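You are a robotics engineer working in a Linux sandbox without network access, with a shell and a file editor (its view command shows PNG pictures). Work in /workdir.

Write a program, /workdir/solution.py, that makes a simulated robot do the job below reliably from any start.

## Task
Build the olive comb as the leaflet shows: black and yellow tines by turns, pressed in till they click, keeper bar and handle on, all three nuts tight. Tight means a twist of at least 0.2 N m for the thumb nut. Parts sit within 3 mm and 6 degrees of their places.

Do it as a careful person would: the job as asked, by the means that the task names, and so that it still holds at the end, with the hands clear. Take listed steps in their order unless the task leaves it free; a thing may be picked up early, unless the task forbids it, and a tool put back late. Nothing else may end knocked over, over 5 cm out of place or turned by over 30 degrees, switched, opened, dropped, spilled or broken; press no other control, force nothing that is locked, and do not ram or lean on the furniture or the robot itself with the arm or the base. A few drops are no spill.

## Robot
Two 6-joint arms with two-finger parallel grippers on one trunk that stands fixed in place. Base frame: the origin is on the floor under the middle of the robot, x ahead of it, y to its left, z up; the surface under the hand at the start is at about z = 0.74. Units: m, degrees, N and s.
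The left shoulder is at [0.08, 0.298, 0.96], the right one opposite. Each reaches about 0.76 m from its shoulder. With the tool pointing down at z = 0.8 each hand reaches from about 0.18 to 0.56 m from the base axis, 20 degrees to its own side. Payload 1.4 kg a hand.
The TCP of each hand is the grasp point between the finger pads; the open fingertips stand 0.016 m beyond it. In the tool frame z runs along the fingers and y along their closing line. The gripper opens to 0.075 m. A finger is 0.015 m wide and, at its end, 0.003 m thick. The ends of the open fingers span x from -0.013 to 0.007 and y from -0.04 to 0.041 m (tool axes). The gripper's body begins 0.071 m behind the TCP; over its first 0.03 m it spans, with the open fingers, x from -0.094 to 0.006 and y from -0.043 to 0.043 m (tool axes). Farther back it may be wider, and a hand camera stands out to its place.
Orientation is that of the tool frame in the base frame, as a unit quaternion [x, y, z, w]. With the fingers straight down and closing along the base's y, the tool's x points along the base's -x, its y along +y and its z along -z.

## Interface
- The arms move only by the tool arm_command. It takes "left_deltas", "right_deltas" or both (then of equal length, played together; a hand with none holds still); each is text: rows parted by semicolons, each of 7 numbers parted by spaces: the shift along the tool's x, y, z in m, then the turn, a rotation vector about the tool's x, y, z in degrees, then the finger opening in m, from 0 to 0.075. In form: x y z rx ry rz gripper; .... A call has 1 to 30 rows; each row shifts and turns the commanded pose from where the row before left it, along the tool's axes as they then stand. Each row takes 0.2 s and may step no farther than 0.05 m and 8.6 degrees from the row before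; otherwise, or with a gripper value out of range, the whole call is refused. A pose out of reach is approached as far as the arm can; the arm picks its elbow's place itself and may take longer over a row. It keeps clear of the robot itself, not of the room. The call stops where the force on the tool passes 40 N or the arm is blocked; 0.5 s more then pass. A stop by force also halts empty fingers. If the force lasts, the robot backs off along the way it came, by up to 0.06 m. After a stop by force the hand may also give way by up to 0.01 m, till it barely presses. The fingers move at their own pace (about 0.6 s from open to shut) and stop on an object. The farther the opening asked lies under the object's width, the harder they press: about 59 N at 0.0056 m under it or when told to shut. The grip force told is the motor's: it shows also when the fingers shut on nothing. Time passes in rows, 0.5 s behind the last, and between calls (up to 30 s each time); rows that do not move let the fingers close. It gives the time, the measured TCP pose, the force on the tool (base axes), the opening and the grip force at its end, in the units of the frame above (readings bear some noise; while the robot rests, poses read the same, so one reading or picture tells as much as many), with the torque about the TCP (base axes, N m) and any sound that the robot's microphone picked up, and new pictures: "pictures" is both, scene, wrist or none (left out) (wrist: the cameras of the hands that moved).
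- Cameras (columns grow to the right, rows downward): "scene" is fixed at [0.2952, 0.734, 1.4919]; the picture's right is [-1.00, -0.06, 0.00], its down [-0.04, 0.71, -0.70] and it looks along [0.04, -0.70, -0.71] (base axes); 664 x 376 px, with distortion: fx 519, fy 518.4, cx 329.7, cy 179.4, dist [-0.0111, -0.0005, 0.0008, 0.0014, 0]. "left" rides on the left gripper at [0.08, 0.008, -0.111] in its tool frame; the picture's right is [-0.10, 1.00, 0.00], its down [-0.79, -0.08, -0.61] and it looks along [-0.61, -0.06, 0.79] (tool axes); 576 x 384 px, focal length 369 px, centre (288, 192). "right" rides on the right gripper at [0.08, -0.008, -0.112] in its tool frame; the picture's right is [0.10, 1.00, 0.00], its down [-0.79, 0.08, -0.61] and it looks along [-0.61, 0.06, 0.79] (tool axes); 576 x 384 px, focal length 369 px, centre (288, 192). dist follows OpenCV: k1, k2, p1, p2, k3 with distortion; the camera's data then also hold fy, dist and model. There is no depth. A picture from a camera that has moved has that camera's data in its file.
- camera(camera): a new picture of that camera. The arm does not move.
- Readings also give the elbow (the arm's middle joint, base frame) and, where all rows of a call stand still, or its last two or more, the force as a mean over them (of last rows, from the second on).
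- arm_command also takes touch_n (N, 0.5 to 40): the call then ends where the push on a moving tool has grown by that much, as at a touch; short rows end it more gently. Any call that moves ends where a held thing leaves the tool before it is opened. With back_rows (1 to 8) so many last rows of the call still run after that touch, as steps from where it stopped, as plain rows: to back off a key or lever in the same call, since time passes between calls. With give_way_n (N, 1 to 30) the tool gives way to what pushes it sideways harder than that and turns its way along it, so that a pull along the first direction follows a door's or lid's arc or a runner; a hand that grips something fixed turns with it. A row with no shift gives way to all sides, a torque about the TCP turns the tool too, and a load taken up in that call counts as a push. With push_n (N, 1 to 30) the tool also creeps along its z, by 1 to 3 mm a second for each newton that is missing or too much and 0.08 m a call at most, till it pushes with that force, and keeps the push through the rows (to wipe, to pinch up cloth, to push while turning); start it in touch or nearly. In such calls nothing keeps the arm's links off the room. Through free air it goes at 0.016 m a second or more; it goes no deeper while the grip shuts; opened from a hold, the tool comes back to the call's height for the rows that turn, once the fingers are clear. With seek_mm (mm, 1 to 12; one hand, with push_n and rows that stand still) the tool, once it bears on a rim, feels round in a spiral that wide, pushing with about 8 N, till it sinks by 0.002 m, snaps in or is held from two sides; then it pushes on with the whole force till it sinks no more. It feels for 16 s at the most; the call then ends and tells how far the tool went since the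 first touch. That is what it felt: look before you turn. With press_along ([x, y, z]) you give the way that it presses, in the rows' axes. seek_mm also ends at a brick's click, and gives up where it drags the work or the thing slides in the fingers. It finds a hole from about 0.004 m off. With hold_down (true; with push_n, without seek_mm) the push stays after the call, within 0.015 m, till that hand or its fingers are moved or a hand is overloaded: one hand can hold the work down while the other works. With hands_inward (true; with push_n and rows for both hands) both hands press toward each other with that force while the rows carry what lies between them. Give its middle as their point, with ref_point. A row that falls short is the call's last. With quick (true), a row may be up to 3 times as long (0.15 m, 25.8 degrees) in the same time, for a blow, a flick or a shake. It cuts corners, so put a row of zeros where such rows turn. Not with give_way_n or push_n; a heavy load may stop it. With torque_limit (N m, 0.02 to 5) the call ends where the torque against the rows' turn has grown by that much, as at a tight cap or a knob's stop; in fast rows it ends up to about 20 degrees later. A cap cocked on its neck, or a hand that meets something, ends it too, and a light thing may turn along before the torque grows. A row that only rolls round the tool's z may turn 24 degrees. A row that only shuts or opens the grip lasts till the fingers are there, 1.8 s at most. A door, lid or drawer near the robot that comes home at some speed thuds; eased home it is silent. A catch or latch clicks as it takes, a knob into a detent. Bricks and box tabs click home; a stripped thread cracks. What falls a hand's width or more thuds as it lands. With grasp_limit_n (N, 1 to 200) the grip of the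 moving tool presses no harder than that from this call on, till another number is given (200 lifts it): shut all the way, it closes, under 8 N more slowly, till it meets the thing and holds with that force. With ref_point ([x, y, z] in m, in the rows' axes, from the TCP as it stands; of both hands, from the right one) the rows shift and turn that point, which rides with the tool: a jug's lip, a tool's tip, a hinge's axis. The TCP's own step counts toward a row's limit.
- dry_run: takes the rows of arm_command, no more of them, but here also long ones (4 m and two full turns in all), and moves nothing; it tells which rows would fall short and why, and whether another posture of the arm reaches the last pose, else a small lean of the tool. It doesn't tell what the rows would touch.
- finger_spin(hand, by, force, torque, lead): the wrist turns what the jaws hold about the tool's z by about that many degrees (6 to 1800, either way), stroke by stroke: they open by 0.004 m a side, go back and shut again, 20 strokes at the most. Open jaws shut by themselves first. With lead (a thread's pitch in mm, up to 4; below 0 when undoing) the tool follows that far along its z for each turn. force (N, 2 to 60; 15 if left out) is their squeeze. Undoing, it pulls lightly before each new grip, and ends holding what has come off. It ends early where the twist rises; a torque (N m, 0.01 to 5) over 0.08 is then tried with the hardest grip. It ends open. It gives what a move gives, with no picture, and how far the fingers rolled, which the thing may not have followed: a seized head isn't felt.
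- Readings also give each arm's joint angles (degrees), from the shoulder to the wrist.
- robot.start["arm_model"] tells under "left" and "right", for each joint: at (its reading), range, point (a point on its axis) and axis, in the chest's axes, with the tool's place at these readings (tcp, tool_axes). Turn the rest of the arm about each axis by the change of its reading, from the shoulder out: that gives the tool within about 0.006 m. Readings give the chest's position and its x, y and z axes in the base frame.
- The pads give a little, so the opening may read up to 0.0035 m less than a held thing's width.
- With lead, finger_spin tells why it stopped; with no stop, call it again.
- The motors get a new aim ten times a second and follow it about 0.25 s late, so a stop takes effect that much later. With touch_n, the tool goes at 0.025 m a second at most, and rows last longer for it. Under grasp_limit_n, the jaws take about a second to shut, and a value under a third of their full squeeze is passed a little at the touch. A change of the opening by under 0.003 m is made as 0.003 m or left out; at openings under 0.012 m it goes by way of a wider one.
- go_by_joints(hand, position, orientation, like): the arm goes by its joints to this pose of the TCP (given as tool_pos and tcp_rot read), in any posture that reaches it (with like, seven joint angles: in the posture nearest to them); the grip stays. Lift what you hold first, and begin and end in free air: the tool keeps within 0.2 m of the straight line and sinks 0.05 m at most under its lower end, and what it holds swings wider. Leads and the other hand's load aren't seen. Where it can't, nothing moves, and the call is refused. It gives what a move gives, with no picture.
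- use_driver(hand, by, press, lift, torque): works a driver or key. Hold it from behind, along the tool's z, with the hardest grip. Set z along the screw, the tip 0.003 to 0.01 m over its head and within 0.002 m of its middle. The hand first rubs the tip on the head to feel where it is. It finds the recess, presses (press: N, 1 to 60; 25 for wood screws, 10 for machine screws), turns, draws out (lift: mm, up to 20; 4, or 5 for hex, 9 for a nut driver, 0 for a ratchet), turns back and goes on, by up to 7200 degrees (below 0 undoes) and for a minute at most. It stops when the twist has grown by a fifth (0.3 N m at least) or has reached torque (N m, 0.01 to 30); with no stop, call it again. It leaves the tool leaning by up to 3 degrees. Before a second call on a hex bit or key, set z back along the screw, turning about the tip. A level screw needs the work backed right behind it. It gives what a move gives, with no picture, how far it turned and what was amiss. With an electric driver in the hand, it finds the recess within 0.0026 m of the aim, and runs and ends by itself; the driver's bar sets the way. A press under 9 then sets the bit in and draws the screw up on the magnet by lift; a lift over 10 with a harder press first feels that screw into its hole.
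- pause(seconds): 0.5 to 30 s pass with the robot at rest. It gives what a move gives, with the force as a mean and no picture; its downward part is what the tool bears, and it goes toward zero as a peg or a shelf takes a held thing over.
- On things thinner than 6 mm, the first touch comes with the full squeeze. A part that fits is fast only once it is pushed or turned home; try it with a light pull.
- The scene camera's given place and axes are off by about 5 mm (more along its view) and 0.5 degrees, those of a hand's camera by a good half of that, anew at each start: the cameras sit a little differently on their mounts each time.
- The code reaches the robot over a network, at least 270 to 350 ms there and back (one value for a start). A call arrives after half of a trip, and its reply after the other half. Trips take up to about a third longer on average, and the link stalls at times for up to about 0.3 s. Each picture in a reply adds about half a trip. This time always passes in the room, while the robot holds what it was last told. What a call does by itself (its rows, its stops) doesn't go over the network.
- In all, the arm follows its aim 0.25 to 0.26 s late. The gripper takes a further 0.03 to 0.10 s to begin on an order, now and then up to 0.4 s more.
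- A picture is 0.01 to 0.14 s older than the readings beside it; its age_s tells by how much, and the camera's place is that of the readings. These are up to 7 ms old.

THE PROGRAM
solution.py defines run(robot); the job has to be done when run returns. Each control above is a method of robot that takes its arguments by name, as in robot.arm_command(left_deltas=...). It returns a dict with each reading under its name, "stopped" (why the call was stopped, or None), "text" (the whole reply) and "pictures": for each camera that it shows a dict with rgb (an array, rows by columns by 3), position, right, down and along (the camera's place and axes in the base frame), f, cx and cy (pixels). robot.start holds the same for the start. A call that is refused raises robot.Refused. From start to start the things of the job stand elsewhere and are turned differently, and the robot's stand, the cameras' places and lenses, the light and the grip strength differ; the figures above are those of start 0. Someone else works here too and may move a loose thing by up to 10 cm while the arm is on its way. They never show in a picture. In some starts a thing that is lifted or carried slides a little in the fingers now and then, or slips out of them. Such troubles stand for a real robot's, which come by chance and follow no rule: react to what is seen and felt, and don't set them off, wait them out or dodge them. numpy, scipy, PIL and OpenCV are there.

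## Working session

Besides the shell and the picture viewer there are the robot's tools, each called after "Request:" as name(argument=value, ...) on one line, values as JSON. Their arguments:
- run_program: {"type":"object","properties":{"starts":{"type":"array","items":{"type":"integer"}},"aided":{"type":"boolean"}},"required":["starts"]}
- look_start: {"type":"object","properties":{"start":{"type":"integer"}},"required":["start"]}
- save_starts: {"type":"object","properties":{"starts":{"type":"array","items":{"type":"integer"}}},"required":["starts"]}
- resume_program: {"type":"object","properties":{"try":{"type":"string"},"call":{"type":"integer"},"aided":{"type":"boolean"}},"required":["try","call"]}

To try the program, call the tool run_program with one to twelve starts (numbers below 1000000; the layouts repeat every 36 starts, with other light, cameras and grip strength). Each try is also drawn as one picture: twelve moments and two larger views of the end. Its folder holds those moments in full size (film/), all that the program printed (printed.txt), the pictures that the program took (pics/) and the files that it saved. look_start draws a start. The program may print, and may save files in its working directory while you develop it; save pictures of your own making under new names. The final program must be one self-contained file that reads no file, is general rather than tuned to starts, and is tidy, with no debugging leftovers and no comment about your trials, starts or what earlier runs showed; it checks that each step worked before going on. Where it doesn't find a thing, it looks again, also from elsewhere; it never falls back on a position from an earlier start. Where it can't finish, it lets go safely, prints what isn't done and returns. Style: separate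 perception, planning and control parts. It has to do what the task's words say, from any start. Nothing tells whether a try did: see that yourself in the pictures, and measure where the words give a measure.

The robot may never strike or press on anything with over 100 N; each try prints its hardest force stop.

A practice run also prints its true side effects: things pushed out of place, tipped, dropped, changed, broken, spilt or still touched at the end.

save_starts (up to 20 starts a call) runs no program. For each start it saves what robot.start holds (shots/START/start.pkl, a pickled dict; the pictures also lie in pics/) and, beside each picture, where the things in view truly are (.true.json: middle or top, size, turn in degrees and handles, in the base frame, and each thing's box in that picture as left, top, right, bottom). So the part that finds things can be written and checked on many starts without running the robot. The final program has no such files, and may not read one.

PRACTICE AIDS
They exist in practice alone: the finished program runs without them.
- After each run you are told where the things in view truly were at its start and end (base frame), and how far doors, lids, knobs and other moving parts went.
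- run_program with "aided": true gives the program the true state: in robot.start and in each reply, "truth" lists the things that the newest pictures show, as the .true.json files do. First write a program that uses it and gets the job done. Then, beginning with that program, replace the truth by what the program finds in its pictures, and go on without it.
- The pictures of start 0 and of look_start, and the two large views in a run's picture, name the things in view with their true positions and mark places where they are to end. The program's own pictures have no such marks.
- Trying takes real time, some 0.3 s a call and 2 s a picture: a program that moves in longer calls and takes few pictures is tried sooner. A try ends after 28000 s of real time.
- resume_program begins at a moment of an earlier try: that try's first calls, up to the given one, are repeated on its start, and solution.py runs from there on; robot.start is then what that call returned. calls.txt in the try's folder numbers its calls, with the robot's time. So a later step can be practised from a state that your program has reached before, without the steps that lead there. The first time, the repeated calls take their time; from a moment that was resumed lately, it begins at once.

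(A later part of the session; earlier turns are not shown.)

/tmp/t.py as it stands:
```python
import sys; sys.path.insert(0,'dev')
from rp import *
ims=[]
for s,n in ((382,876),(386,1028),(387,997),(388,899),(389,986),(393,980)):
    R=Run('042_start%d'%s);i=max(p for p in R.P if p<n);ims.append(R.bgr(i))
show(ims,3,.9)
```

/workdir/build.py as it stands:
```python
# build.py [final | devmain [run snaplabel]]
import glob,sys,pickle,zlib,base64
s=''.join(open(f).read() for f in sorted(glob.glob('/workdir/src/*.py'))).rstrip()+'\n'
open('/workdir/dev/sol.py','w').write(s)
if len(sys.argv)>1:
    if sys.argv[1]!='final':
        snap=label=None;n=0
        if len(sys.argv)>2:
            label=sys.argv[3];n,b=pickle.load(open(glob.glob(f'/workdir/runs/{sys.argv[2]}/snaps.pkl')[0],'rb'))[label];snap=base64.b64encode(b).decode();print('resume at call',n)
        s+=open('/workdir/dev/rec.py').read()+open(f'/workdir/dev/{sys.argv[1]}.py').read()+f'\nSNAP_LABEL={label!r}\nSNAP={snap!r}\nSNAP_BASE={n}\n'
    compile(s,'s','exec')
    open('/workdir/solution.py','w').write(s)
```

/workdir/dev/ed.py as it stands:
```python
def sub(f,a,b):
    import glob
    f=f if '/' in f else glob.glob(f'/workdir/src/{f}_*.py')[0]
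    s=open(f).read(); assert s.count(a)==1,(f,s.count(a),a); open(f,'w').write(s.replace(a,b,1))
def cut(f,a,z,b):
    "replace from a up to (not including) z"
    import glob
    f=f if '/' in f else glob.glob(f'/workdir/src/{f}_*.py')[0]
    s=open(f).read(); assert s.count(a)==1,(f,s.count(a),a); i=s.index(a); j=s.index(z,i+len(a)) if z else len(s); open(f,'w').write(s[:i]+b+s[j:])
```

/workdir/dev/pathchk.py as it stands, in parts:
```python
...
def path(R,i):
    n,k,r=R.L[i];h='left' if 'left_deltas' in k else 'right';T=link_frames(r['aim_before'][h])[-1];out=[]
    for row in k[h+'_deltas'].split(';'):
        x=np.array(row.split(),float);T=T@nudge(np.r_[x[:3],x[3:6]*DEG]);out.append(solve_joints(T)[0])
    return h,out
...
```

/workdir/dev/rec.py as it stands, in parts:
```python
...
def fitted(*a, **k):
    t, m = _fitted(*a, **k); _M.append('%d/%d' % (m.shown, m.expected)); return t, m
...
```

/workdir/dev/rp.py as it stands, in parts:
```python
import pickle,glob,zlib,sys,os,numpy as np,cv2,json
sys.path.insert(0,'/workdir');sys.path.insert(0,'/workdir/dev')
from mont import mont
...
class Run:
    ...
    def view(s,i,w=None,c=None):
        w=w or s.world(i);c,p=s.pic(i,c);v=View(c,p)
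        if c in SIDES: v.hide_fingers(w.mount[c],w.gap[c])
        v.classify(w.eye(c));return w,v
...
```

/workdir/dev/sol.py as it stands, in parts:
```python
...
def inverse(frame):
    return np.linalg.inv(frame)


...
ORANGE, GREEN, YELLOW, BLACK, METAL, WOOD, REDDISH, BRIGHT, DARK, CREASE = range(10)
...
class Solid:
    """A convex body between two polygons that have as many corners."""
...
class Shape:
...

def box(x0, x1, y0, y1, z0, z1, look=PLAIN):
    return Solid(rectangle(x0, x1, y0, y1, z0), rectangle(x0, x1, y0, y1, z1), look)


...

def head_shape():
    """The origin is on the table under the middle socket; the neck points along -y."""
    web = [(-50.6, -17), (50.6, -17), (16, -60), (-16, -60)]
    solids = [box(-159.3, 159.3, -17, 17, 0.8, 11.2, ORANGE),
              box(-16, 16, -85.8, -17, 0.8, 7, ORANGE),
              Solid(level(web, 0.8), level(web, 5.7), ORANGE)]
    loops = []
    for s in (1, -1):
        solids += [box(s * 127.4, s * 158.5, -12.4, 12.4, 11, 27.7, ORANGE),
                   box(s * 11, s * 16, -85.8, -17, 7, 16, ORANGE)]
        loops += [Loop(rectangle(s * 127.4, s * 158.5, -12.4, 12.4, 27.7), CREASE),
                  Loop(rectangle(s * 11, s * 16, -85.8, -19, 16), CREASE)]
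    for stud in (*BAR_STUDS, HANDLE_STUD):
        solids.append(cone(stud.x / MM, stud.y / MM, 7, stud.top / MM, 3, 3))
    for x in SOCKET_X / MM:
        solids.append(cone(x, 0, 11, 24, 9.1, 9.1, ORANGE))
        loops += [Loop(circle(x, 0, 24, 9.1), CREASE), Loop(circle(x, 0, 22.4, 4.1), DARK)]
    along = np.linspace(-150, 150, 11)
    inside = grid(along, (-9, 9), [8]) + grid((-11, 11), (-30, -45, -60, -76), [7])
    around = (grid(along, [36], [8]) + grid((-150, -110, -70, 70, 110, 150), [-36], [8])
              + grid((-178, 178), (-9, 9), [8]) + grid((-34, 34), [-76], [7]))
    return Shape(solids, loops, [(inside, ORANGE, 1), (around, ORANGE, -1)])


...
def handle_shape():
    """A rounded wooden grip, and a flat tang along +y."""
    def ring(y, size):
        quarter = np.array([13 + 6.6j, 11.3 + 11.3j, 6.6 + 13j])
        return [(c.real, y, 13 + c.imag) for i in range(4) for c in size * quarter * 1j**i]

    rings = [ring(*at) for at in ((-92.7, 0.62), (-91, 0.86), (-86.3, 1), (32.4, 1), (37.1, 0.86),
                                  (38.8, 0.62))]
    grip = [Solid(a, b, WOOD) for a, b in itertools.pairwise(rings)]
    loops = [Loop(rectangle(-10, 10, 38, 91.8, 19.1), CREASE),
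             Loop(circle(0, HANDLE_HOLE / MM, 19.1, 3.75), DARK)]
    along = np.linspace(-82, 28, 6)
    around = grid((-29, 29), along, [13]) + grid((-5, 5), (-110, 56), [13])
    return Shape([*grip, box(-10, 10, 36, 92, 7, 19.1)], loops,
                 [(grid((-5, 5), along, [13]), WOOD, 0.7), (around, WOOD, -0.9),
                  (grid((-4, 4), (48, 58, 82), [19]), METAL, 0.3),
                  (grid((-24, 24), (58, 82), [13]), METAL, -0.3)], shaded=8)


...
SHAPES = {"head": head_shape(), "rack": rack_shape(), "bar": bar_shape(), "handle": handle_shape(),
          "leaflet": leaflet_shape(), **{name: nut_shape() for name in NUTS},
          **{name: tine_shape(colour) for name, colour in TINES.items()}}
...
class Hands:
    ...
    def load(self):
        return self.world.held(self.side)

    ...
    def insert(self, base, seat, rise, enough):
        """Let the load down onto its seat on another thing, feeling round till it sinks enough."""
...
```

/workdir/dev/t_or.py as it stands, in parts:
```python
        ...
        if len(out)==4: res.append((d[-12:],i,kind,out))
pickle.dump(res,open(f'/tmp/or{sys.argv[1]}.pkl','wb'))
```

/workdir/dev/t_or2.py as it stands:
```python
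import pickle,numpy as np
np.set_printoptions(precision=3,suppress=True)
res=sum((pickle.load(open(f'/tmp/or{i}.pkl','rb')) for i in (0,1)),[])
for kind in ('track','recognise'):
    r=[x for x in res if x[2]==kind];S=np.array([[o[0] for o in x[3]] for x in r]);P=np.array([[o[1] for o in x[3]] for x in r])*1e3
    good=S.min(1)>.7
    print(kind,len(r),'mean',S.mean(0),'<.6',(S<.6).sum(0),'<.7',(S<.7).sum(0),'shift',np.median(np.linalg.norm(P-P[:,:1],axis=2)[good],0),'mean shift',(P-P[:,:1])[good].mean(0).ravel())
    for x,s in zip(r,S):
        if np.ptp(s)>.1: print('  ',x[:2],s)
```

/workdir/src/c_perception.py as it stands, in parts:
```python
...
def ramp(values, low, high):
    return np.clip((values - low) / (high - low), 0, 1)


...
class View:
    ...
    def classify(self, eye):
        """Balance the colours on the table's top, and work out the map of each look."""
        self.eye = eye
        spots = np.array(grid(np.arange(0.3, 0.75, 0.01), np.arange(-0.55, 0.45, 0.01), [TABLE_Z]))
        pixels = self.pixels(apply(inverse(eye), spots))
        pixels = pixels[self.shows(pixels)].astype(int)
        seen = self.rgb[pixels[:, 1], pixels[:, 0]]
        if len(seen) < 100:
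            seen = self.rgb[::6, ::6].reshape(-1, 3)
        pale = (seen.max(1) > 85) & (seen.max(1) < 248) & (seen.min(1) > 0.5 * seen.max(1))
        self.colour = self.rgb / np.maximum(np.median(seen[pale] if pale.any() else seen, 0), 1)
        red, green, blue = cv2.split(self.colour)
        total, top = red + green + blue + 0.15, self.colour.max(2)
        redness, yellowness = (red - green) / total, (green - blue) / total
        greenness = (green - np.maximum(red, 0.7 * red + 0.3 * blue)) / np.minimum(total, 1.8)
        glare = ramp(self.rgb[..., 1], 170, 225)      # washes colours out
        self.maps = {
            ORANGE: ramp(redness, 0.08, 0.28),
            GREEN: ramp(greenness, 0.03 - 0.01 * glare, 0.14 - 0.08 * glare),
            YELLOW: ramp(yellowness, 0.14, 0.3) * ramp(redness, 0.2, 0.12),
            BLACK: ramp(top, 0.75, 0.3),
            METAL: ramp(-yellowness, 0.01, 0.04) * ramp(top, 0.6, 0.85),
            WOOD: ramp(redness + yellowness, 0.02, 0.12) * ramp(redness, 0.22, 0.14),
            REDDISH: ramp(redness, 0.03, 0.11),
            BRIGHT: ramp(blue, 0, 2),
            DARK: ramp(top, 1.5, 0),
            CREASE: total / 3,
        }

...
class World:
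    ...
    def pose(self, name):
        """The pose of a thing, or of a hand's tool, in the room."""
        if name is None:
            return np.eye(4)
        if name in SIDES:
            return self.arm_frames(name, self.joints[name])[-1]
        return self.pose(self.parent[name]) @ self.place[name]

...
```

```bash
cd /workdir; export OMP_NUM_THREADS=1; python - <<'E'
import sys; sys.path.insert(0,'dev')
from ed import *
sub('b','''def box(x0, x1''','''def rounded(half_width, half_height, radius):
    """The corners of a rounded rectangle about the origin, as complex numbers."""
    arc = (half_width - radius + 1j * (half_height - radius)
           + radius * np.array([1 + 0.15j, 0.71 + 0.71j, 0.15 + 1j]))
    half = np.r_[arc, -arc[::-1].conj()]
    return np.r_[half, -half]


def box(x0, x1''')
sub('b','''    solids = [box(-159.3, 159.3, -17, 17, 0.8, 11.2, ORANGE),
              box(-16, 16, -85.8, -17, 0.8, 7, ORANGE),
''','''    ends = [[(x, c.real, 6 + c.imag) for c in rounded(18, 6, 3)] for x in (-159.3, 159.3)]
    solids = [Solid(*ends, ORANGE), box(-16, 16, -85.8, -17, 0.8, 7, ORANGE),
''')
sub('c','''            ORANGE: ramp(redness, 0.08, 0.28),
''','''            ORANGE: ramp((red - green) / np.minimum(total, 1.5), 0.1, 0.24),
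''')
E
python build.py; cat > dev/t_or4.py <<'E'
import sys,re,inspect; sys.path.insert(0,'/workdir/dev')
from rp import *
src=inspect.getsource(S.head_shape)
def shape(*subs):
    s=src
    for a,b in subs: assert a in s,a;s=s.replace(a,b)
    ns=dict(vars(S));exec(s,ns);return ns['head_shape']()
V=[shape(),shape(('(18, 6, 3)','(18, 6, 2.4)')),shape(('12.4','12.7'),('127.4','127.3'),('158.5','158.7')),shape(('(18, 6, 3)','(17.7, 6, 2.6)'))]
res=[];R=None
for d,i,kind,old in pickle.load(open(f'/tmp/or{sys.argv[1]}.pkl','rb')):
    if kind!='track': continue
    d=glob.glob('runs/*'+d.lstrip('/'))[0][5:]
    if not R or not R.d.endswith(d): R=Run(d)
    w,v=R.view(i);out=[old[0]]
    for sh in V:
        SHAPES['head']=sh;u,mt=fitted(w,v,'head',2);out.append((mt.share,(inverse(u.pose(v.camera))@u.pose('head'))[:3,3]))
    res.append((d,i,kind,out))
pickle.dump(res,open(f'/tmp/os{sys.argv[1]}.pkl','wb'))
E
(timeout 560 python dev/t_or4.py 0 & timeout 560 python dev/t_or4.py 1; wait); sed "s#/tmp/or#/tmp/os#; s/('track','recognise')/['track']/" dev/t_or2.py > /tmp/t.py; python /tmp/t.py
```

```text
track 300 mean [0.81  0.838 0.837 0.838 0.838] <.6 [8 5 5 5 5] <.7 [52 28 29 28 30] shift [0.    0.153 0.202 0.209 0.116] mean shift [ 0.     0.     0.    -0.058  0.006  0.086 -0.096  0.     0.143 -0.075
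  0.01   0.136 -0.027  0.007  0.023]
   ('038_start363', 232) [0.644 0.872 0.879 0.866 0.849]
   ('038_start363', 215) [0.688 0.849 0.858 0.858 0.715]
   ('038_start366', 409) [0.698 0.799 0.799 0.789 0.782]
   ('038_start376', 765) [0.629 0.834 0.835 0.834 0.816]
   ('038_start376', 750) [0.695 0.822 0.809 0.813 0.83 ]
   ('038_start379', 960) [0.613 0.777 0.777 0.751 0.787]
   ('038_start379', 688) [0.801 0.916 0.921 0.917 0.916]
   ('042_start380', 214) [0.691 0.872 0.865 0.86  0.863]
   ('042_start382', 605) [0.68  0.834 0.822 0.825 0.801]
   ('042_start382', 533) [0.695 0.871 0.865 0.86  0.821]
   ('042_start386', 227) [0.679 0.93  0.939 0.923 0.915]
   ('042_start386', 224) [0.722 0.887 0.889 0.897 0.87 ]
   ('042_start388', 270) [0.726 0.823 0.832 0.825 0.819]
   ('042_start390', 677) [0.744 0.878 0.884 0.89  0.873]
   ('045_start393', 488) [0.759 0.863 0.854 0.863 0.873]
   ('046_start724', 825) [0.753 0.894 0.9   0.87  0.882]
   ('046_start732', 184) [0.728 0.84  0.848 0.848 0.845]
   ('051_start1091', 105) [0.752 0.843 0.855 0.846 0.805]
   ('038_start364', 800) [0.717 0.845 0.836 0.837 0.831]
   ('038_start371', 1020) [0.686 0.764 0.75  0.771 0.839]
   ('038_start373', 191) [0.806 0.867 0.875 0.906 0.913]
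   ('042_start381', 645) [0.753 0.9   0.883 0.895 0.897]
   ('042_start385', 448) [0.688 0.851 0.857 0.844 0.88 ]
   ('042_start387', 294) [0.592 0.811 0.812 0.821 0.812]
   ('042_start395', 226) [0.773 0.835 0.845 0.869 0.888]
   ('044_start385', 133) [0.585 0.714 0.721 0.731 0.71 ]
   ('046_start729', 202) [0.723 0.821 0.836 0.836 0.833]
   ('046_start729', 471) [0.727 0.842 0.83  0.85  0.853]
   ('046_start734', 219) [0.778 0.867 0.876 0.91  0.815]
   ('046_start738', 349) [0.685 0.844 0.861 0.833 0.838]
   ('046_start754', 454) [0.623 0.767 0.762 0.758 0.731]
   ('051_start1097', 124) [0.591 0.716 0.733 0.729 0.686]
```

```bash
cd /workdir; export OMP_NUM_THREADS=1; python - <<'E'
import sys; sys.path.insert(0,'dev')
from ed import *
cut('b','''    def ring(y, size):''','''    grip = [Solid''','''    sizes = {-92.7: 0.62, -91: 0.86, -86.3: 1, 32.4: 1, 37.1: 0.86, 38.8: 0.62}
    rings = [[(c.real, y, 13 + c.imag) for c in size * rounded(13, 13, 6.2)]
             for y, size in sizes.items()]
''')
E
python build.py x4 046_start743 trouble597
```

```text
resume at call 597
```

Request:
resume_program(try="046_start743", call=597, aided=true)

```text
start 743: the program ran to its end; ended at 5345 s after 1517 calls; force stops 0; side effects: none; picture: runs/052_start743/film.png
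truly, at the start (base frame, m): comb head middle [0.641, -0.003, 0.767], turned 93.0 degrees; keeper bar middle [0.461, -0.255, 0.746], turned -92.0 degrees; comb handle middle [0.534, -0.274, 0.753], turned 6.0 degrees; long tine middle [0.466, 0.276, 0.794], turned -77.0 degrees; long tine middle [0.474, 0.241, 0.794], turned -77.0 degrees; long tine middle [0.482, 0.206, 0.794], turned -77.0 degrees; long tine middle [0.49, 0.171, 0.794], turned -77.0 degrees; long tine middle [0.498, 0.136, 0.794], turned -77.0 degrees; long tine middle [0.506, 0.101, 0.794], turned -77.0 degrees; short tine middle [0.423, 0.248, 0.783], turned -77.0 degrees; short tine middle [0.431, 0.213, 0.783], turned -77.0 degrees; short tine middle [0.439, 0.178, 0.783], turned -77.0 degrees; short tine middle [0.447, 0.143, 0.783], turned -77.0 degrees; short tine middle [0.456, 0.108, 0.783], turned -77.0 degrees; thumb nut middle [0.68, -0.233, 0.748], turned 49.0 degrees; thumb nut middle [0.645, -0.293, 0.748], turned -92.0 degrees
truly, at the end (base frame, m): comb head middle [0.489, -0.299, 0.767], turned -50.0 degrees; keeper bar middle [0.515, -0.278, 0.774], turned 130.0 degrees; comb handle middle [0.438, -0.066, 0.753], turned 114.0 degrees; long tine middle [0.579, -0.354, 0.803], turned -155.0 degrees; long tine middle [0.554, -0.323, 0.803], turned 40.0 degrees; long tine middle [0.528, -0.292, 0.803], turned 40.0 degrees; long tine middle [0.503, -0.262, 0.803], turned 100.0 degrees; long tine middle [0.477, -0.231, 0.803], turned 98.0 degrees; long tine middle [0.452, -0.2, 0.803], turned 115.0 degrees; short tine middle [0.567, -0.339, 0.792], turned 100.0 degrees; short tine middle [0.541, -0.308, 0.792], turned 70.0 degrees; short tine middle [0.516, -0.277, 0.792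], turned 69.0 degrees; short tine middle [0.49, -0.246, 0.792], turned 114.0 degrees; short tine middle [0.464, -0.215, 0.792], turned 99.0 degrees; thumb nut middle [0.607, -0.387, 0.789], turned 149.0 degrees; thumb nut middle [0.643, -0.294, 0.748], turned -91.0 degrees
GAVE UP the handle does not go onto its seat
```

```bash
cd /workdir; export OMP_NUM_THREADS=1; grep "TROUBLE\|> move\|> take\|PLAN\|recognise" runs/052_start743/out.txt | cut -c1-190 | head -50
```

```text
[0 1457]   PLAN (3 ((handle (0.493 -0.402 -120)) (head (0.513 -0.207 -50)))) cpu 7.47
[0 1457] > move handle (0.493 -0.402 -120)
[2 1470] > take handle (1 27 0)
[13 1495] TROUBLE the handle is not where it was ['arrange', 'move', 'take', 'reach_for']
[15 1502]   recognise right handle True 49/79 49/75 49/79 50/75 36/79 41/79 31/66 15/64 [ 3.5 -3.8 -0. ] [-0.  -0.   5.3] arm [-0.1  0.1  0. ]
[15 1502]   PLAN (3 ((head (0.533 -0.107 -40)))) cpu 9.53
[15 1502] > move head (0.533 -0.107 -40)
[17 1518] > take head (1 4 0)
[19 1525] TROUBLE the head is not where it was ['arrange', 'move', 'take', 'reach_for', 'make_sure', 'glance']
[21 1532]   recognise right head True 23/436 26/422 299/562 550/603 251/562 390/618 [-9.5  6.1  7.8] [ -3.    7.7 148.7] arm [ 0.1 -0.1 -0. ]
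[21 1532] > move head (0.443 -0.127 100)
[23 1541] > take head (1 9 0)
[34 1569]   recognise right head True 610/664 598/656 610/664 597/656 404/650 409/649 344/611 349/624 [-1.6 -1.2 -0. ] [-0.  -0.   0.2] arm [-0.   0.1  0.4]
[34 1569]   PLAN (1 ()) cpu 10.89
[34 1569] > take nut 1 (1 1 22)
[243 2085]   PLAN (2 ((handle (0.418 -0.427 0)) (head (0.533 -0.327 -30)))) cpu 7.20
[243 2085] > move handle (0.418 -0.427 0)
[245 2096] > take handle (1 36 0)
[257 2126]   recognise right handle True 89/95 91/96 89/95 89/96 90/96 90/96 55/91 51/87 [-2.6  0.6 -0. ] [-0.   0.   0.2] arm [ 0.1 -0.   0.2]
[257 2126] > move head (0.533 -0.327 -30)
[259 2132] > take head (1 9 0)
[271 2167]   recognise right head True 446/475 446/474 [-1.1 -2.7 -0. ] [ 0.  -0.   0.5] arm [0.1 0.  0. ]
[271 2167] > take handle (1 2 0)
[279 2189] TROUBLE the handle is not where it was ['fit', 'insert', 'travel', 'cover', 'follow', 'play', 'mind_load']
[283 2196]   recognise right handle True 21/90 21/90 68/97 66/94 68/97 67/95 57/97 57/95 [-41.5  10.    0. ] [ 0.  -0.   2.8] arm [-0.1 -0.  -0.2]
[283 2196]   PLAN (2 ((handle (0.493 -0.152 -100)))) cpu 6.06
[283 2196] > move handle (0.493 -0.152 -100)
[285 2208] > take handle (1 27 0)
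[298 2240]   recognise right handle True 57/80 56/78 57/80 57/78 55/60 55/60 58/80 56/77 [  0.7 -52.    0. ] [ -0.   -0.  179.7] arm [-0.  0. -0.]
[298 2240] TROUBLE the handle or its seat is out of reach ['fit']
[301 2250]   recognise right head True 446/476 445/477 [-0.1  0.1 -0. ] [ 0. -0.  0.] arm [ 0.  -0.   0.1]
[303 2256]   recognise right handle True 48/86 48/84 47/63 49/65 47/62 48/64 48/86 46/83 [ -0.8 -51.6  -0. ] [   0.     0.  -179.9] arm [-0.4  0.2 -0. ]
[305 2262]   recognise right nut 3 True 28/28 28/28 28/28 28/28 0/0 0/0 [0.9 1.6 0. ] [ 0.  0. -0.] arm [-0. -0. -0.]
[305 2262]   PLAN (2 ()) cpu 5.22
[305 2262] > take handle (1 2 0)
[420 2529] TROUBLE the handle does not go onto its seat ['fit', 'insert']
[427 2551]   recognise right head True 430/474 441/474 [-0.   0.3 -0. ] [ 0. -0. -0.] arm [ 0. -0.  0.]
[429 2557]   recognise right handle True 59/77 60/78 59/77 58/77 59/77 59/77 56/60 56/60 [ -1.  -53.1   0. ] [  -0.    -0.  -179.5] arm [-0.1  0.  -0.1]
[431 2562]   recognise right nut 3 True 28/28 28/28 28/28 28/28 0/0 0/0 [-1.  -1.9  0. ] [ 0.  0. -0.] arm [ 0.  0. -0.]
[431 2562]   PLAN (2 ((handle (0.468 -0.102 -160)))) cpu 7.59
[431 2562] > move handle (0.468 -0.102 -160)
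[433 2574] > take handle (1 36 0)
[446 2608]   recognise right handle True 56/96 54/93 66/89 70/90 56/96 54/93 35/83 31/83 [  0.7 -53.1  -0. ] [   0.    -0.  -179.4] arm [ 0.  -0.1  0. ]
[446 2608] > take handle (1 1 0)
[450 2623]   recognise right handle True 64/86 68/88 64/86 69/90 64/86 62/84 55/92 54/91 [-0.2  0.9  0. ] [0.  0.  0.1] arm [ 0.  -0.  -0.1]
[563 2886] TROUBLE the handle does not go onto its seat ['fit', 'insert']
[571 2912]   recognise right head True 446/481 449/484 [-0.5  1.2 -0. ] [ 0. -0.  0.] arm [ 0.  -0.   0.3]
[573 2918]   recognise right handle True 64/88 65/88 64/88 62/84 54/91 54/90 28/86 23/83 [-1.5 -0.3  0. ] [0.  0.  0.4] arm [ 0.   0.  -0.1]
[575 2924]   recognise right nut 3 True 28/28 28/28 28/28 28/28 9/9 9/9 [ 0.5 -1.   0. ] [0. 0. 0.] arm [-0.  0. -0.]
[575 2924]   PLAN (2 ((head (0.573 -0.307 -59)))) cpu 5.56
```

```bash
cd /workdir && cat build.py && wc -l src/*.py && ls runs | tail -5 && cat src/g_job.py
```

```text
# build.py [final | devmain [run snaplabel]]
import glob,sys,pickle,zlib,base64
s=''.join(open(f).read() for f in sorted(glob.glob('/workdir/src/*.py'))).rstrip()+'\n'
open('/workdir/dev/sol.py','w').write(s)
if len(sys.argv)>1:
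    if sys.argv[1]!='final':
        snap=label=None;n=0
        if len(sys.argv)>2:
            label=sys.argv[3];n,b=pickle.load(open(glob.glob(f'/workdir/runs/{sys.argv[2]}/snaps.pkl')[0],'rb'))[label];snap=base64.b64encode(b).decode();print('resume at call',n)
        s+=open('/workdir/dev/rec.py').read()+open(f'/workdir/dev/{sys.argv[1]}.py').read()+f'\nSNAP_LABEL={label!r}\nSNAP={snap!r}\nSNAP_BASE={n}\n'
    compile(s,'s','exec')
    open('/workdir/solution.py','w').write(s)
   208 src/a_geometry.py
   302 src/b_shapes.py
   690 src/c_perception.py
   171 src/d_planning.py
   457 src/e_grips.py
   234 src/f_control.py
   590 src/g_job.py
  2652 total
051_start1088
051_start1091
051_start1097
051_start1103
052_start743


# =============================================================================================
# Job: looking for things
# =============================================================================================

SEARCH_SPOTS = np.array(level([(0.3, -0.28), (0.5, -0.45), (0.5, -0.12), (0.3, 0.28), (0.5, 0.4),
                               (0.5, 0.12), (0.3, 0), (0.68, -0.25), (0.3, -0.55)], TABLE_Z))
BACK_OF_TABLE = np.array(level([(0.8, -0.15), (0.8, 0.2)], TABLE_Z + 0.1))


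class Lookout:
    """Moves the cameras to find things."""

    def __init__(self, world, arms):
        self.world, self.arms = world, arms

    def survey(self, start):
        """Find all things, and what the cameras and the arms' readings are off by."""
        world, arms = self.world, self.arms
        world.start_over()
        for side in SIDES:
            over_table = shift(0.35, ARM_BASE[side][1, 3], 0.97) @ leaning(0, 0)
            arms.travel(side, over_table, alone=False)
            world.mount[side] = fit_mount(side, [(arms.view(side), world.gap[side])])
            arms.park(side)
        for name in ("head", "bar", "handle", "rack", *NUTS):
            world.put(name, np.eye(4))
        for colour, slots in RACK_SLOTS.items():
            for tine, slot in zip((t for t in TINES if TINES[t] == colour), slots):
                world.put(tine, slot, spread(0.2, 0.1, 0.5, 0), "rack")
        scenes = [arms.view("scene"), arms.view("scene", start)]
        world.put("head", [*candidates(world, scenes, "head", WORK_AREA), on_table(0.4, 0, 0)][0])
        find_leaflet(world, scenes)
        self.find("head", scenes, "right")
        self.calibrate("right", "head", (50, -50))
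        right = self.overviews(SEARCH_SPOTS[:3])
        for name in (*NUTS, "handle", "bar"):
            self.find(name, scenes[:1] + right, "right")
        left = self.overviews(SEARCH_SPOTS[3:5])
        self.find("rack", scenes[:1] + left, "left")
        self.calibrate("left", "rack", (50, -50))
        self.link_arms()
        if not find_leaflet(world, scenes):
            find_leaflet(world, self.overviews(BACK_OF_TABLE))
        find_table(world, scenes[:1] + right + left)
        world.calibrated = True

    def overviews(self, spots):
        return list(filter(None, [self.view_of(spot, 0.42) for spot in spots]))

    def calibrate(self, side, name, rolls):
        """Look at a thing from several sides, which shows what the arm's readings are off by."""
        for roll in rolls:
            self.spot(side, name, self.world.pose(name), 0.3, roll * DEG)

    def link_arms(self):
        """Let the arms look at the head by turns, which ties together what the two of them see."""
        world, head = self.world, self.world.pose("head")
        view = self.view_of(head[:3, 3], 0.3, "left")
        if not (view and recognise(world, view, "head", head, unmoved=True)):
            raise Lost("head")
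        self.calibrate("left", "head", [-50])
        view = self.view_of(head[:3, 3], 0.3, "right")
        if not (view and track(world, view, "head")):
            raise Lost("head")

    def view_of(self, point, distance, side=None, roll=0.0):
        """A view of a point from a hand's camera, or None."""
        side = side or next(filter(self.world.held, SIDES), nearer_side(point))
        tool = viewpoint(self.world, side, point, distance, roll)
        if tool is None:
            return None
        self.arms.travel(side, tool)
        return self.arms.view(side)

    def spot(self, side, name, middle, distance, roll=0.0):
        """A view towards a pose in which a thing was made out, or None."""
        world, view = self.world, self.view_of(middle[:3, 3], distance, side, roll)
        if view and (track(world, view, name) or recognise(world, view, name, world.pose(name))):
            return view
        return None

    def searching_views(self, first):
        yield first
        self.arms.park_idle()
        yield [self.arms.view("scene")]
        for spot in SEARCH_SPOTS:
            yield [self.view_of(spot, 0.4, roll=25 * DEG)]

    def find(self, name, first, side=None):
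        """Search for a thing in some first views and then all over, and make sure from near."""
        for views in self.searching_views(first):
            for place in candidates(self.world, filter(None, views), name, WORK_AREA)[:2]:
                near = self.view_of(place[:3, 3], 0.32, side)
                if near and recognise(self.world, near, name, place):
                    return
        raise Lost(name)

    def find_again(self, name, side=None):
        world, before = self.world, self.world.pose(name)
        view = self.view_of(before[:3, 3], 0.36, side)
        if not (view and (recognise(world, view, name, before) or track(world, view, name))):
            self.find(name, [view], side)

    def review(self, side, point):
        """Make sure that no loose part has been moved from round about a point."""
        view = self.view_of(point, 0.33, side)
        for name in self.world.loose_parts() if view else ():
            if track(self.world, view, name) is False:
                raise Lost(name)

    def glance(self, side, name):
        """Look at a thing, and at what the hand holds, from where the hand is.

        Tells whether the thing showed well.
        """
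        view = self.arms.view(side)
        if self.world.held(side):
            track(self.world, view, self.world.held(side))
        before = self.world.pose(name)
        seen = track(self.world, view, name)
        if not seen and stretch(self.world.joints[side]) > 0.1:
            seen = recognise(self.world, view, name, before, unmoved=True) or seen
        if not seen and name in NUTS:       # it may have tipped
            seen = recognise(self.world, view, name, before) or seen
        if seen is False or has_moved(self.world, name, before):
            raise Lost(name)
        return seen

    def make_sure(self, side, name):
        """Glance at a thing; if that leaves doubt, look at it from a better place."""
        before = self.world.pose(name)
        if not self.glance(side, name):
            self.find_again(name, side)
            if has_moved(self.world, name, before):
                raise Lost(name)

    def sits(self, side, step):
        """Whether a part shows on its seat."""
        for roll in (0, 50 * DEG, -50 * DEG):
            view = self.spot(side, "head", self.world.pose(step.name), 0.24, roll)
            height = view and height_over_seat(self.world, view, step.name, step.seat)
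            if height is not None and height < 3 * MM:
                return True
        return False


# =============================================================================================
# Job: handling things
# =============================================================================================

CARRY_Z = TABLE_Z + 15 * MM
POISED_Z = TABLE_Z + 36 * MM     # open fingers are just above the things that lie on the table
HOVER = 5 * MM
FEELING = [shift(radius * MM * np.cos(2.4 * i), radius * MM * np.sin(2.4 * i))
           for i, radius in enumerate([0, 0, 0, *np.linspace(0.8, 2.6, 9)])]
STIRRING = [shift(radius * MM * np.cos(4.5 * radius), radius * MM * np.sin(4.5 * radius))
            for radius in 4 * np.sqrt(np.linspace(0, 1, 30))]
LIGHT_PUSH = 4


class Hands:
    """Takes things, one at a time, and puts them where they should go."""

    def __init__(self, world, arms, lookout):
        self.world, self.arms, self.lookout = world, arms, lookout
        self.side, self.grip, self.origin = "left", None, None
        self.intent = np.eye(4)     # the tool pose that the last move was for

    @property
    def load(self):
        return self.world.held(self.side)

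    @property
    def leading_point(self):
        """The point of the load that has to find its seat, in the tool's frame."""
        return (self.world.place[self.load] @ shift(y=HANDLE_HOLE * (self.load == "handle")))[:3, 3]

    def reach_for(self, side, name, hold, opening, back, alone=True):
        """Bring the open fingers round a thing, guided by the hand's camera."""
        world, arms, base = self.world, self.arms, self.world.parent[name] or name

        def tool():
            return world.pose(name) @ hold

        self.intent = tool()
        least = TABLE_Z if length(arms.miss(side, world.pose(name))) < 50 * MM else TRAVEL_Z
        arms.travel(side, stand_off(world, side, tool(), back), least, alone)
        self.lookout.make_sure(side, base)
        self.side, arms.opening[side] = side, opening
        if base == name:
            arms.travel(side, raised(world, side, tool(), POISED_Z), TABLE_Z, alone)
            self.lookout.glance(side, name)
            arms.settle(side, raised(world, side, tool(), POISED_Z), 3 * MM)
        arms.travel(side, tool(), TABLE_Z, alone)
        if base not in ("head", *NUTS):     # these show badly from so near
            self.lookout.glance(side, base)
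        if length(arms.miss(side, tool()) * [1, 1, 0.7]) > 7 * MM:
            raise Lost(base)
        arms.settle(side, tool(), 1.2 * MM)

    def take(self, name, choice):
        """Grip a thing as planned."""
        world, arms, grips = self.world, self.arms, GRIPS[name]
        side, grip, turned = SIDES[choice[0]], choice[1], grips.turns[choice[2]]
        hold, width, base = grips.tools[grip, 0], grips.widths[grip], world.parent[name] or name
        self.reach_for(side, name, turned @ hold, width + TAKING, 70 * MM)
        arms.set_fingers(side, 0)
        world.jostle(base, TOUCHED)
        if abs(world.gap[side] - width + MM) > 3 * MM:
            arms.set_fingers(side, width + TAKING)
            raise Lost(base)
        self.grip, self.origin = grip, (world.parent[name], world.place[name])
        world.put(name, world.pose(name) @ turned)
        world.clasp(name, side, hold, GRIPPED)

    def best_turn(self, place, rise):
        """Of the turns that leave the load alike, the one that suits the hand at a place."""
        costs = costs_at(self.world, self.load, place, LEAVING, rise)
        choice = cheapest(costs[SIDES.index(self.side), self.grip])
        if not choice:
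            raise Trouble(f"the place of the {self.load} is out of reach")
        return GRIPS[self.load].turns[choice]

    def set_down(self, place):
        """Lay the load on the table."""
        tool = place @ self.best_turn(place, 0.0) @ inverse(self.world.place[self.load])
        self.arms.travel(self.side, shift(z=HOVER) @ tool, CARRY_Z)
        self.arms.glide(self.side, shift(z=-MM) @ tool, 6 * MM, free=False)
        self.let_go(None, place)

    def insert(self, base, seat, rise, enough):
        """Let the load down onto its seat on another thing, feeling round till it sinks enough."""
        world, arms, side, name = self.world, self.arms, self.side, self.load
        seat = seat @ self.best_turn(world.pose(base) @ seat, rise)

        def tool(height):
            return shift(z=height) @ world.pose(base) @ seat @ inverse(world.place[name])

        def sink(aside):
            """Lower the load till it meets something; returns how far above its seat that is."""
            for height in [*np.arange(rise - 10 * MM, 8 * MM, -22 * MM), -MM]:
                if arms.miss(side, tool(0))[2] > height:
                    arms.glide(side, aside @ tool(height), 6 * MM, free=False)
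                if arms.miss(side, tool(0))[2] > height + 5 * MM:
                    break
            return arms.miss(side, tool(0))[2]

        self.intent = tool(0)
        for count, aside in enumerate(FEELING):
            if count % 4 == 0:
                offsets = (25 * MM, 45 * MM) if name == "bar" else (55 * MM, 0)
                arms.travel(side, stand_off(world, side, tool(rise + HOVER), *offsets), CARRY_Z)
                self.lookout.make_sure(side, base)
                arms.travel(side, tool(rise + HOVER), CARRY_Z)
                arms.settle(side, tool(rise + HOVER), 2 * MM, self.leading_point)
            self.lookout.glance(side, base)
            arms.settle(side, aside @ tool(rise + HOVER), 0.8 * MM, self.leading_point)
            above = sink(aside)
            if above > enough and name == "handle":
                arms.bear_down(side, STIRRING @ tool(above), world.pose(side)[:3, 3], LIGHT_PUSH)
                world.jostle(base, 2 * TOUCHED)
                above = sink(aside)
            if above < enough:
                return
            world.jostle(base, TOUCHED / 2)
            arms.glide(side, aside @ tool(rise + HOVER))
        raise Trouble(f"the {name} does not go onto its seat")

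    def let_go(self, base, place):
        """Open the fingers, and note where the load now is."""
        world, name = self.world, self.load
        world.put(name, place, SEATED if base else np.zeros(6), base)
        world.jostle(base or name, TOUCHED if base else NUDGED)
        self.arms.set_fingers(self.side, GRIPS[name].widths[self.grip] + LEAVING)

    def put_back(self):
        base, place = self.origin
        if base:
            self.insert(base, place, TINE_PEG, 5 * MM)
            self.let_go(base, place)
        else:
            self.set_down(place)

    def move(self, name, place):
        """Take a thing to another place on the table."""
        choice = plan_grip(self.world, name, place)
        if not choice:
            raise Trouble(f"the {name} cannot be moved")
        self.lookout.review(SIDES[choice[0]], place[:3, 3])
        self.take(name, choice)
        self.set_down(place)
        self.lookout.find_again(name, self.side)

    def slide(self, name, side, hold, opening, way):
        """Touch a thing, and take it along the table."""
        world, arms = self.world, self.arms
        self.reach_for(side, name, shift(z=HOVER) @ hold, opening, 50 * MM)
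        start = world.pose(name)
        tools = between(start, way @ start, np.linspace(-0.35, 1.2, 20).clip(0, 1)) @ hold
        push = LIGHT_PUSH * (name in NUTS) * ramp(np.arange(len(tools)), -1, 2)
        arms.glide(side, tools[0], free=False)
        arms.bear_down(side, tools, start[:3, 3], push)
        arms.glide(side, shift(z=HOVER) @ tools[-1])
        world.place[name] = way @ start
        world.jostle(name, NUDGED)
        self.lookout.find_again(name, side)

    def lay_flat(self, name):
        """If a thing lies awry, take it to a free place."""
        if is_awry(self.world, name):
            for place in itertools.islice(halts(self.world, self.world, name, 0.0), 1):
                self.move(name, place)

    def bring_within_reach(self, name):
        """If no hand can grip a loose part well, slide it, or take away what lies before it."""
        for reserve in (AMPLE, SCANT, SCANT, SCANT):
            if can_take(self.world, name, reserve):
                break
            if sliding := plan_slide(self.world, name, reserve):
                self.slide(name, *sliding)
            elif reserve == SCANT and (clearing := plan_clearing(self.world, name)):
                self.move(*clearing)


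# =============================================================================================
# Job: turning a nut
# =============================================================================================

THREAD = 6.5 * MM       # a nut rests on its stud this far above its seat, till it is turned
SNUG = 0.15             # N m by which the twist grows when a nut has come down
LOOSE, TIGHT = 0.19, 0.35       # N m as they are read, which is with the wrist's friction
WRING = 30 * DEG
WRINGS = 4              # in the first ones, much of the twist is mere rubbing
HOLD_DOWN = 8           # N with which the fingertips keep the clamped part down
EASING_IN = np.array([1 / 3, 2 / 3, 1, 1])
ASTRIDE = 14 * MM       # fingers this wide apart rest on the bar on both sides of a stud


class NutRunner:
    """Runs a nut down its stud, stroke by stroke, and tightens it."""

    def __init__(self, hands, step):
        self.world, self.arms, self.hands, self.step = hands.world, hands.arms, hands, step
        self.side = self.hold = self.span = self.post = self.steadying = None
        self.twists = []        # what the nut has borne since it became snug

    @property
    def nut(self):
        return self.world.pose(self.step.name)

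    @property
    def height(self):
        return self.world.place[self.step.name][2, 3] - self.step.seat[2, 3]

    def tools(self, angles):
        return np.array([self.nut @ turn(z=-angle) @ self.hold for angle in angles])

    def bear(self, angles, forces, **options):
        return self.arms.bear_down(self.side, self.tools(angles), self.nut[:3, 3], forces, **options)

    @contextlib.contextmanager
    def steadied(self):
        """Choose the hand that is to turn, and have the other hold an end of the comb meanwhile.

        It holds the nut there, too lightly to undo it, or else it presses on the bar.
        """
        world, arms, plan = self.world, self.arms, plan_post(self.world, self.step)
        if not plan:
            raise Trouble(f"the head cannot be held for the {self.step.name}")
        self.side, other, hold = plan[0], OTHER[plan[0]], inverse(world.pose("head")) @ plan[1]
        self.hands.reach_for(other, "head", hold, NUT_WIDTH + TAKING, 70 * MM)
        arms.set_fingers(other, ASTRIDE, 25)
        on_bar = world.gap[other] < ASTRIDE + 5 * MM
        self.post = shift(z=-HOVER * on_bar) @ world.pose("head") @ hold
        self.steadying = 12 if on_bar else LIGHT_PUSH
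        try:
            yield
        finally:
            if not on_bar:
                arms.set_fingers(other, NUT_WIDTH + LEAVING)

    def aim(self):
        """Keep the comb down with one hand, and put the other's open fingers round the nut."""
        arms, name, other = self.arms, self.step.name, OTHER[self.side]
        arms.bear_down(other, [self.post] * 4, self.post[:3, 3], self.steadying * EASING_IN)
        if length(arms.miss(other, self.post)) > 14 * MM:
            raise Lost("head")
        plan = plan_stroke(self.world, self.step, self.side, self.post)
        if not plan:
            raise Trouble(f"the {name} cannot be turned where it is")
        self.hold, self.span = plan
        self.hands.reach_for(self.side, name, self.hold, NUT_WIDTH + LEAVING, 55 * MM, alone=False)

    def grip(self, squeeze):
        self.arms.set_fingers(self.side, 0, squeeze)
        if abs(self.world.gap[self.side] - NUT_WIDTH + MM) > 3 * MM:
            self.arms.set_fingers(self.side, NUT_WIDTH + LEAVING)
            raise Lost("head")

    def angle(self):
        return -yaw_of(inverse(self.nut) @ self.world.pose(self.side) @ inverse(self.hold))

    def release(self, drift, start=0.0):
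        """Let go of the nut, and note how far it has gone down and the head may have turned."""
        world, name = self.world, self.step.name
        sunk = min(PITCH * (self.angle() - start) / (2 * np.pi), self.height)
        self.arms.set_fingers(self.side, NUT_WIDTH + LEAVING)
        world.place[name] = shift(z=-sunk) @ world.place[name]
        world.loosen_about("head", self.nut, spread(1.5, 0, 0, drift))

    def stroke(self):
        """Grip the nut, turn it and let it go. Tells whether it became snug."""
        self.grip(FULL_GRIP if self.height < 1.4 * PITCH else 15)
        free = self.bear(np.arange(self.span, DEG, -15 * DEG)[::-1], 0, torque_limit=SNUG)
        snug = "torque" in (self.arms.reply["stopped"] or "")
        self.release(0.6 if free else 3)
        if not free and not snug:
            raise Trouble(f"the {self.side} arm was stopped as it turned the {self.step.name}")
        return snug

    def run_down(self):
        turned = 0.0
        for strokes in itertools.count():
            if strokes % 4 == 0:
                self.aim()
            else:
                self.roll(self.span, 0)
            if self.stroke():
                return
            turned += self.span
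            if turned / (2 * np.pi) > 1.6 * THREAD / PITCH:
                raise Trouble(f"the {self.step.name} does not take the thread")

    def roll(self, start, end):
        """Turn the open fingers round the nut."""
        angles = np.linspace(start, end, round(abs(end - start) / (15 * DEG)) + 1)[1:]
        if len(angles):
            path = self.world.joints_for(self.side, self.tools(angles))[0]
            self.arms.follow(self.side, path, quick=True)

    def wring(self):
        """Turn the snug nut on with the hardest grip. Returns the twist that it bears.

        The fingertips press the clamped part down, so that the nut does not rub on it.
        """
        self.aim()
        start = max(np.arange(0, self.span - WRING + DEG, 15 * DEG),
                    key=lambda angle: abs((turn(z=-angle - 5 * DEG) @ self.hold)[0, 1]))
        self.roll(0, start)
        self.arms.set_fingers(self.side, NUT_WIDTH + 2 * MM)
        self.hold = shift(z=-4 * MM) @ self.hold
        self.bear([start] * 4, HOLD_DOWN * EASING_IN)
        self.grip(FULL_GRIP)
        twists = []
        for angle in np.linspace(start, start + WRING, 7)[1:]:
            self.bear([angle] * 2, HOLD_DOWN)
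            twists.append(self.arms.twist(self.side, self.nut[:3, 3]))
        self.bear([self.angle() - DEG] * 3, np.linspace(HOLD_DOWN, 0, 3))
        self.release(4, start)
        return sorted(twists)[-2]

    def tighten(self):
        with self.steadied():
            for _ in range(WRINGS + 5):
                if len(self.twists) >= WRINGS and max(self.twists[-2:]) >= TIGHT:
                    return
                if not self.twists:
                    self.run_down()
                twist = self.wring()
                self.twists = [*self.twists, twist] if twist > LOOSE else []
        raise Trouble(f"the {self.step.name} does not get tight")


# =============================================================================================
# Job: the steps
# =============================================================================================

SURVEYS, TRIES = 3, 12


class Job:
    def __init__(self, robot):
        self.start = robot.start
        self.world = World(robot.start["pictures"]["scene"])
        self.arms = Arms(robot, self.world)
        self.lookout = Lookout(self.world, self.arms)
        self.hands = Hands(self.world, self.arms, self.lookout)
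        self.steps, self.runners = [], {}
        self.arranged = 0       # the number of next steps for which the things are well placed

    def build(self):
        self.look_round()
        while self.steps:
            self.persist(self.steps[0])
            self.steps.pop(0)

    def look_round(self):
        for _ in range(SURVEYS):
            try:
                self.lookout.survey(self.start)
                self.steps = leaflet_steps(self.world)
                return
            except Trouble as new:
                trouble = new
        raise trouble

    def persist(self, step):
        """Do a step; after trouble, set right what can be set right and go on with it."""
        trouble = None
        for _ in range(TRIES):
            try:
                if isinstance(trouble, Lost):
                    self.lookout.find_again(trouble.name)
                elif trouble:
                    self.stand_back()
                    for name in ("head", *self.world.loose_parts()):
                        self.lookout.find_again(name)
                return self.do(step)
            except Trouble as new:
                trouble, self.arranged = new, 0
                self.world.mishaps.append(self.hands.intent)
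        raise trouble

    def arrange(self):
        for name in ("head", *self.world.loose_parts()):
            self.hands.lay_flat(name)
        for name in self.world.loose_parts():
            self.hands.bring_within_reach(name)
        moves, served = plan_arrangement(self.world, self.steps)
        for name, place in moves:
            self.hands.move(name, place)
        self.arranged = served

    def do(self, step):
        if self.arranged <= 0 and not self.hands.load:
            self.arrange()
        if self.world.parent[step.name] != "head":
            self.fit(step)
        if step.name in NUTS:
            self.runners.setdefault(step, NutRunner(self.hands, step)).tighten()
            self.arranged = 0       # the head has crept while the nut was turned
        if step.name not in TINES and not self.lookout.sits(self.hands.side, step):
            raise Trouble(f"the {step.name} does not sit on its seat")
        self.arranged -= 1

    def fit(self, step):
        world, arms, hands, name = self.world, self.arms, self.hands, step.name
        if hands.load not in (None, name):
            hands.put_back()
        if not hands.load:
            choice = plan_grip(world, name, world.pose("head") @ step.seat, step.rise)
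            if not choice:
                raise Trouble(f"the {name} or its seat is out of reach")
            hands.take(name, choice)
        clicks = arms.clicks
        hands.insert("head", step.seat, step.rise, step.enough)
        for force in (22, 29, 36) if name in TINES else ():
            if arms.clicks == clicks:
                arms.press(hands.side, world.pose(name)[:3, 3], force)
        if name in TINES and arms.clicks == clicks:
            raise Trouble(f"the {name} does not click")
        hands.let_go("head", shift(z=THREAD * (name in NUTS)) @ step.seat)

    def stand_back(self):
        """Put back what is held, and take the empty hands clear."""
        with contextlib.suppress(Trouble):
            if self.hands.load:
                self.hands.put_back()
        self.arms.park_idle()

    def withdraw(self):
        """Stand back; what cannot be put back is laid down where it is."""
        self.stand_back()
        with contextlib.suppress(Trouble):
            if self.hands.load:
                self.arms.touch_down(self.hands.side)
                self.hands.let_go(None, self.world.pose(self.hands.load))
        self.arms.park_idle()


def run(robot):
    job = Job(robot)
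    try:
        job.build()
    except Trouble as trouble:
        undone = ", ".join(dict.fromkeys(step.name for step in job.steps)) or "the whole comb"
        print(f"Stopped because {trouble}. Not done: {undone}.")
    job.withdraw()
```

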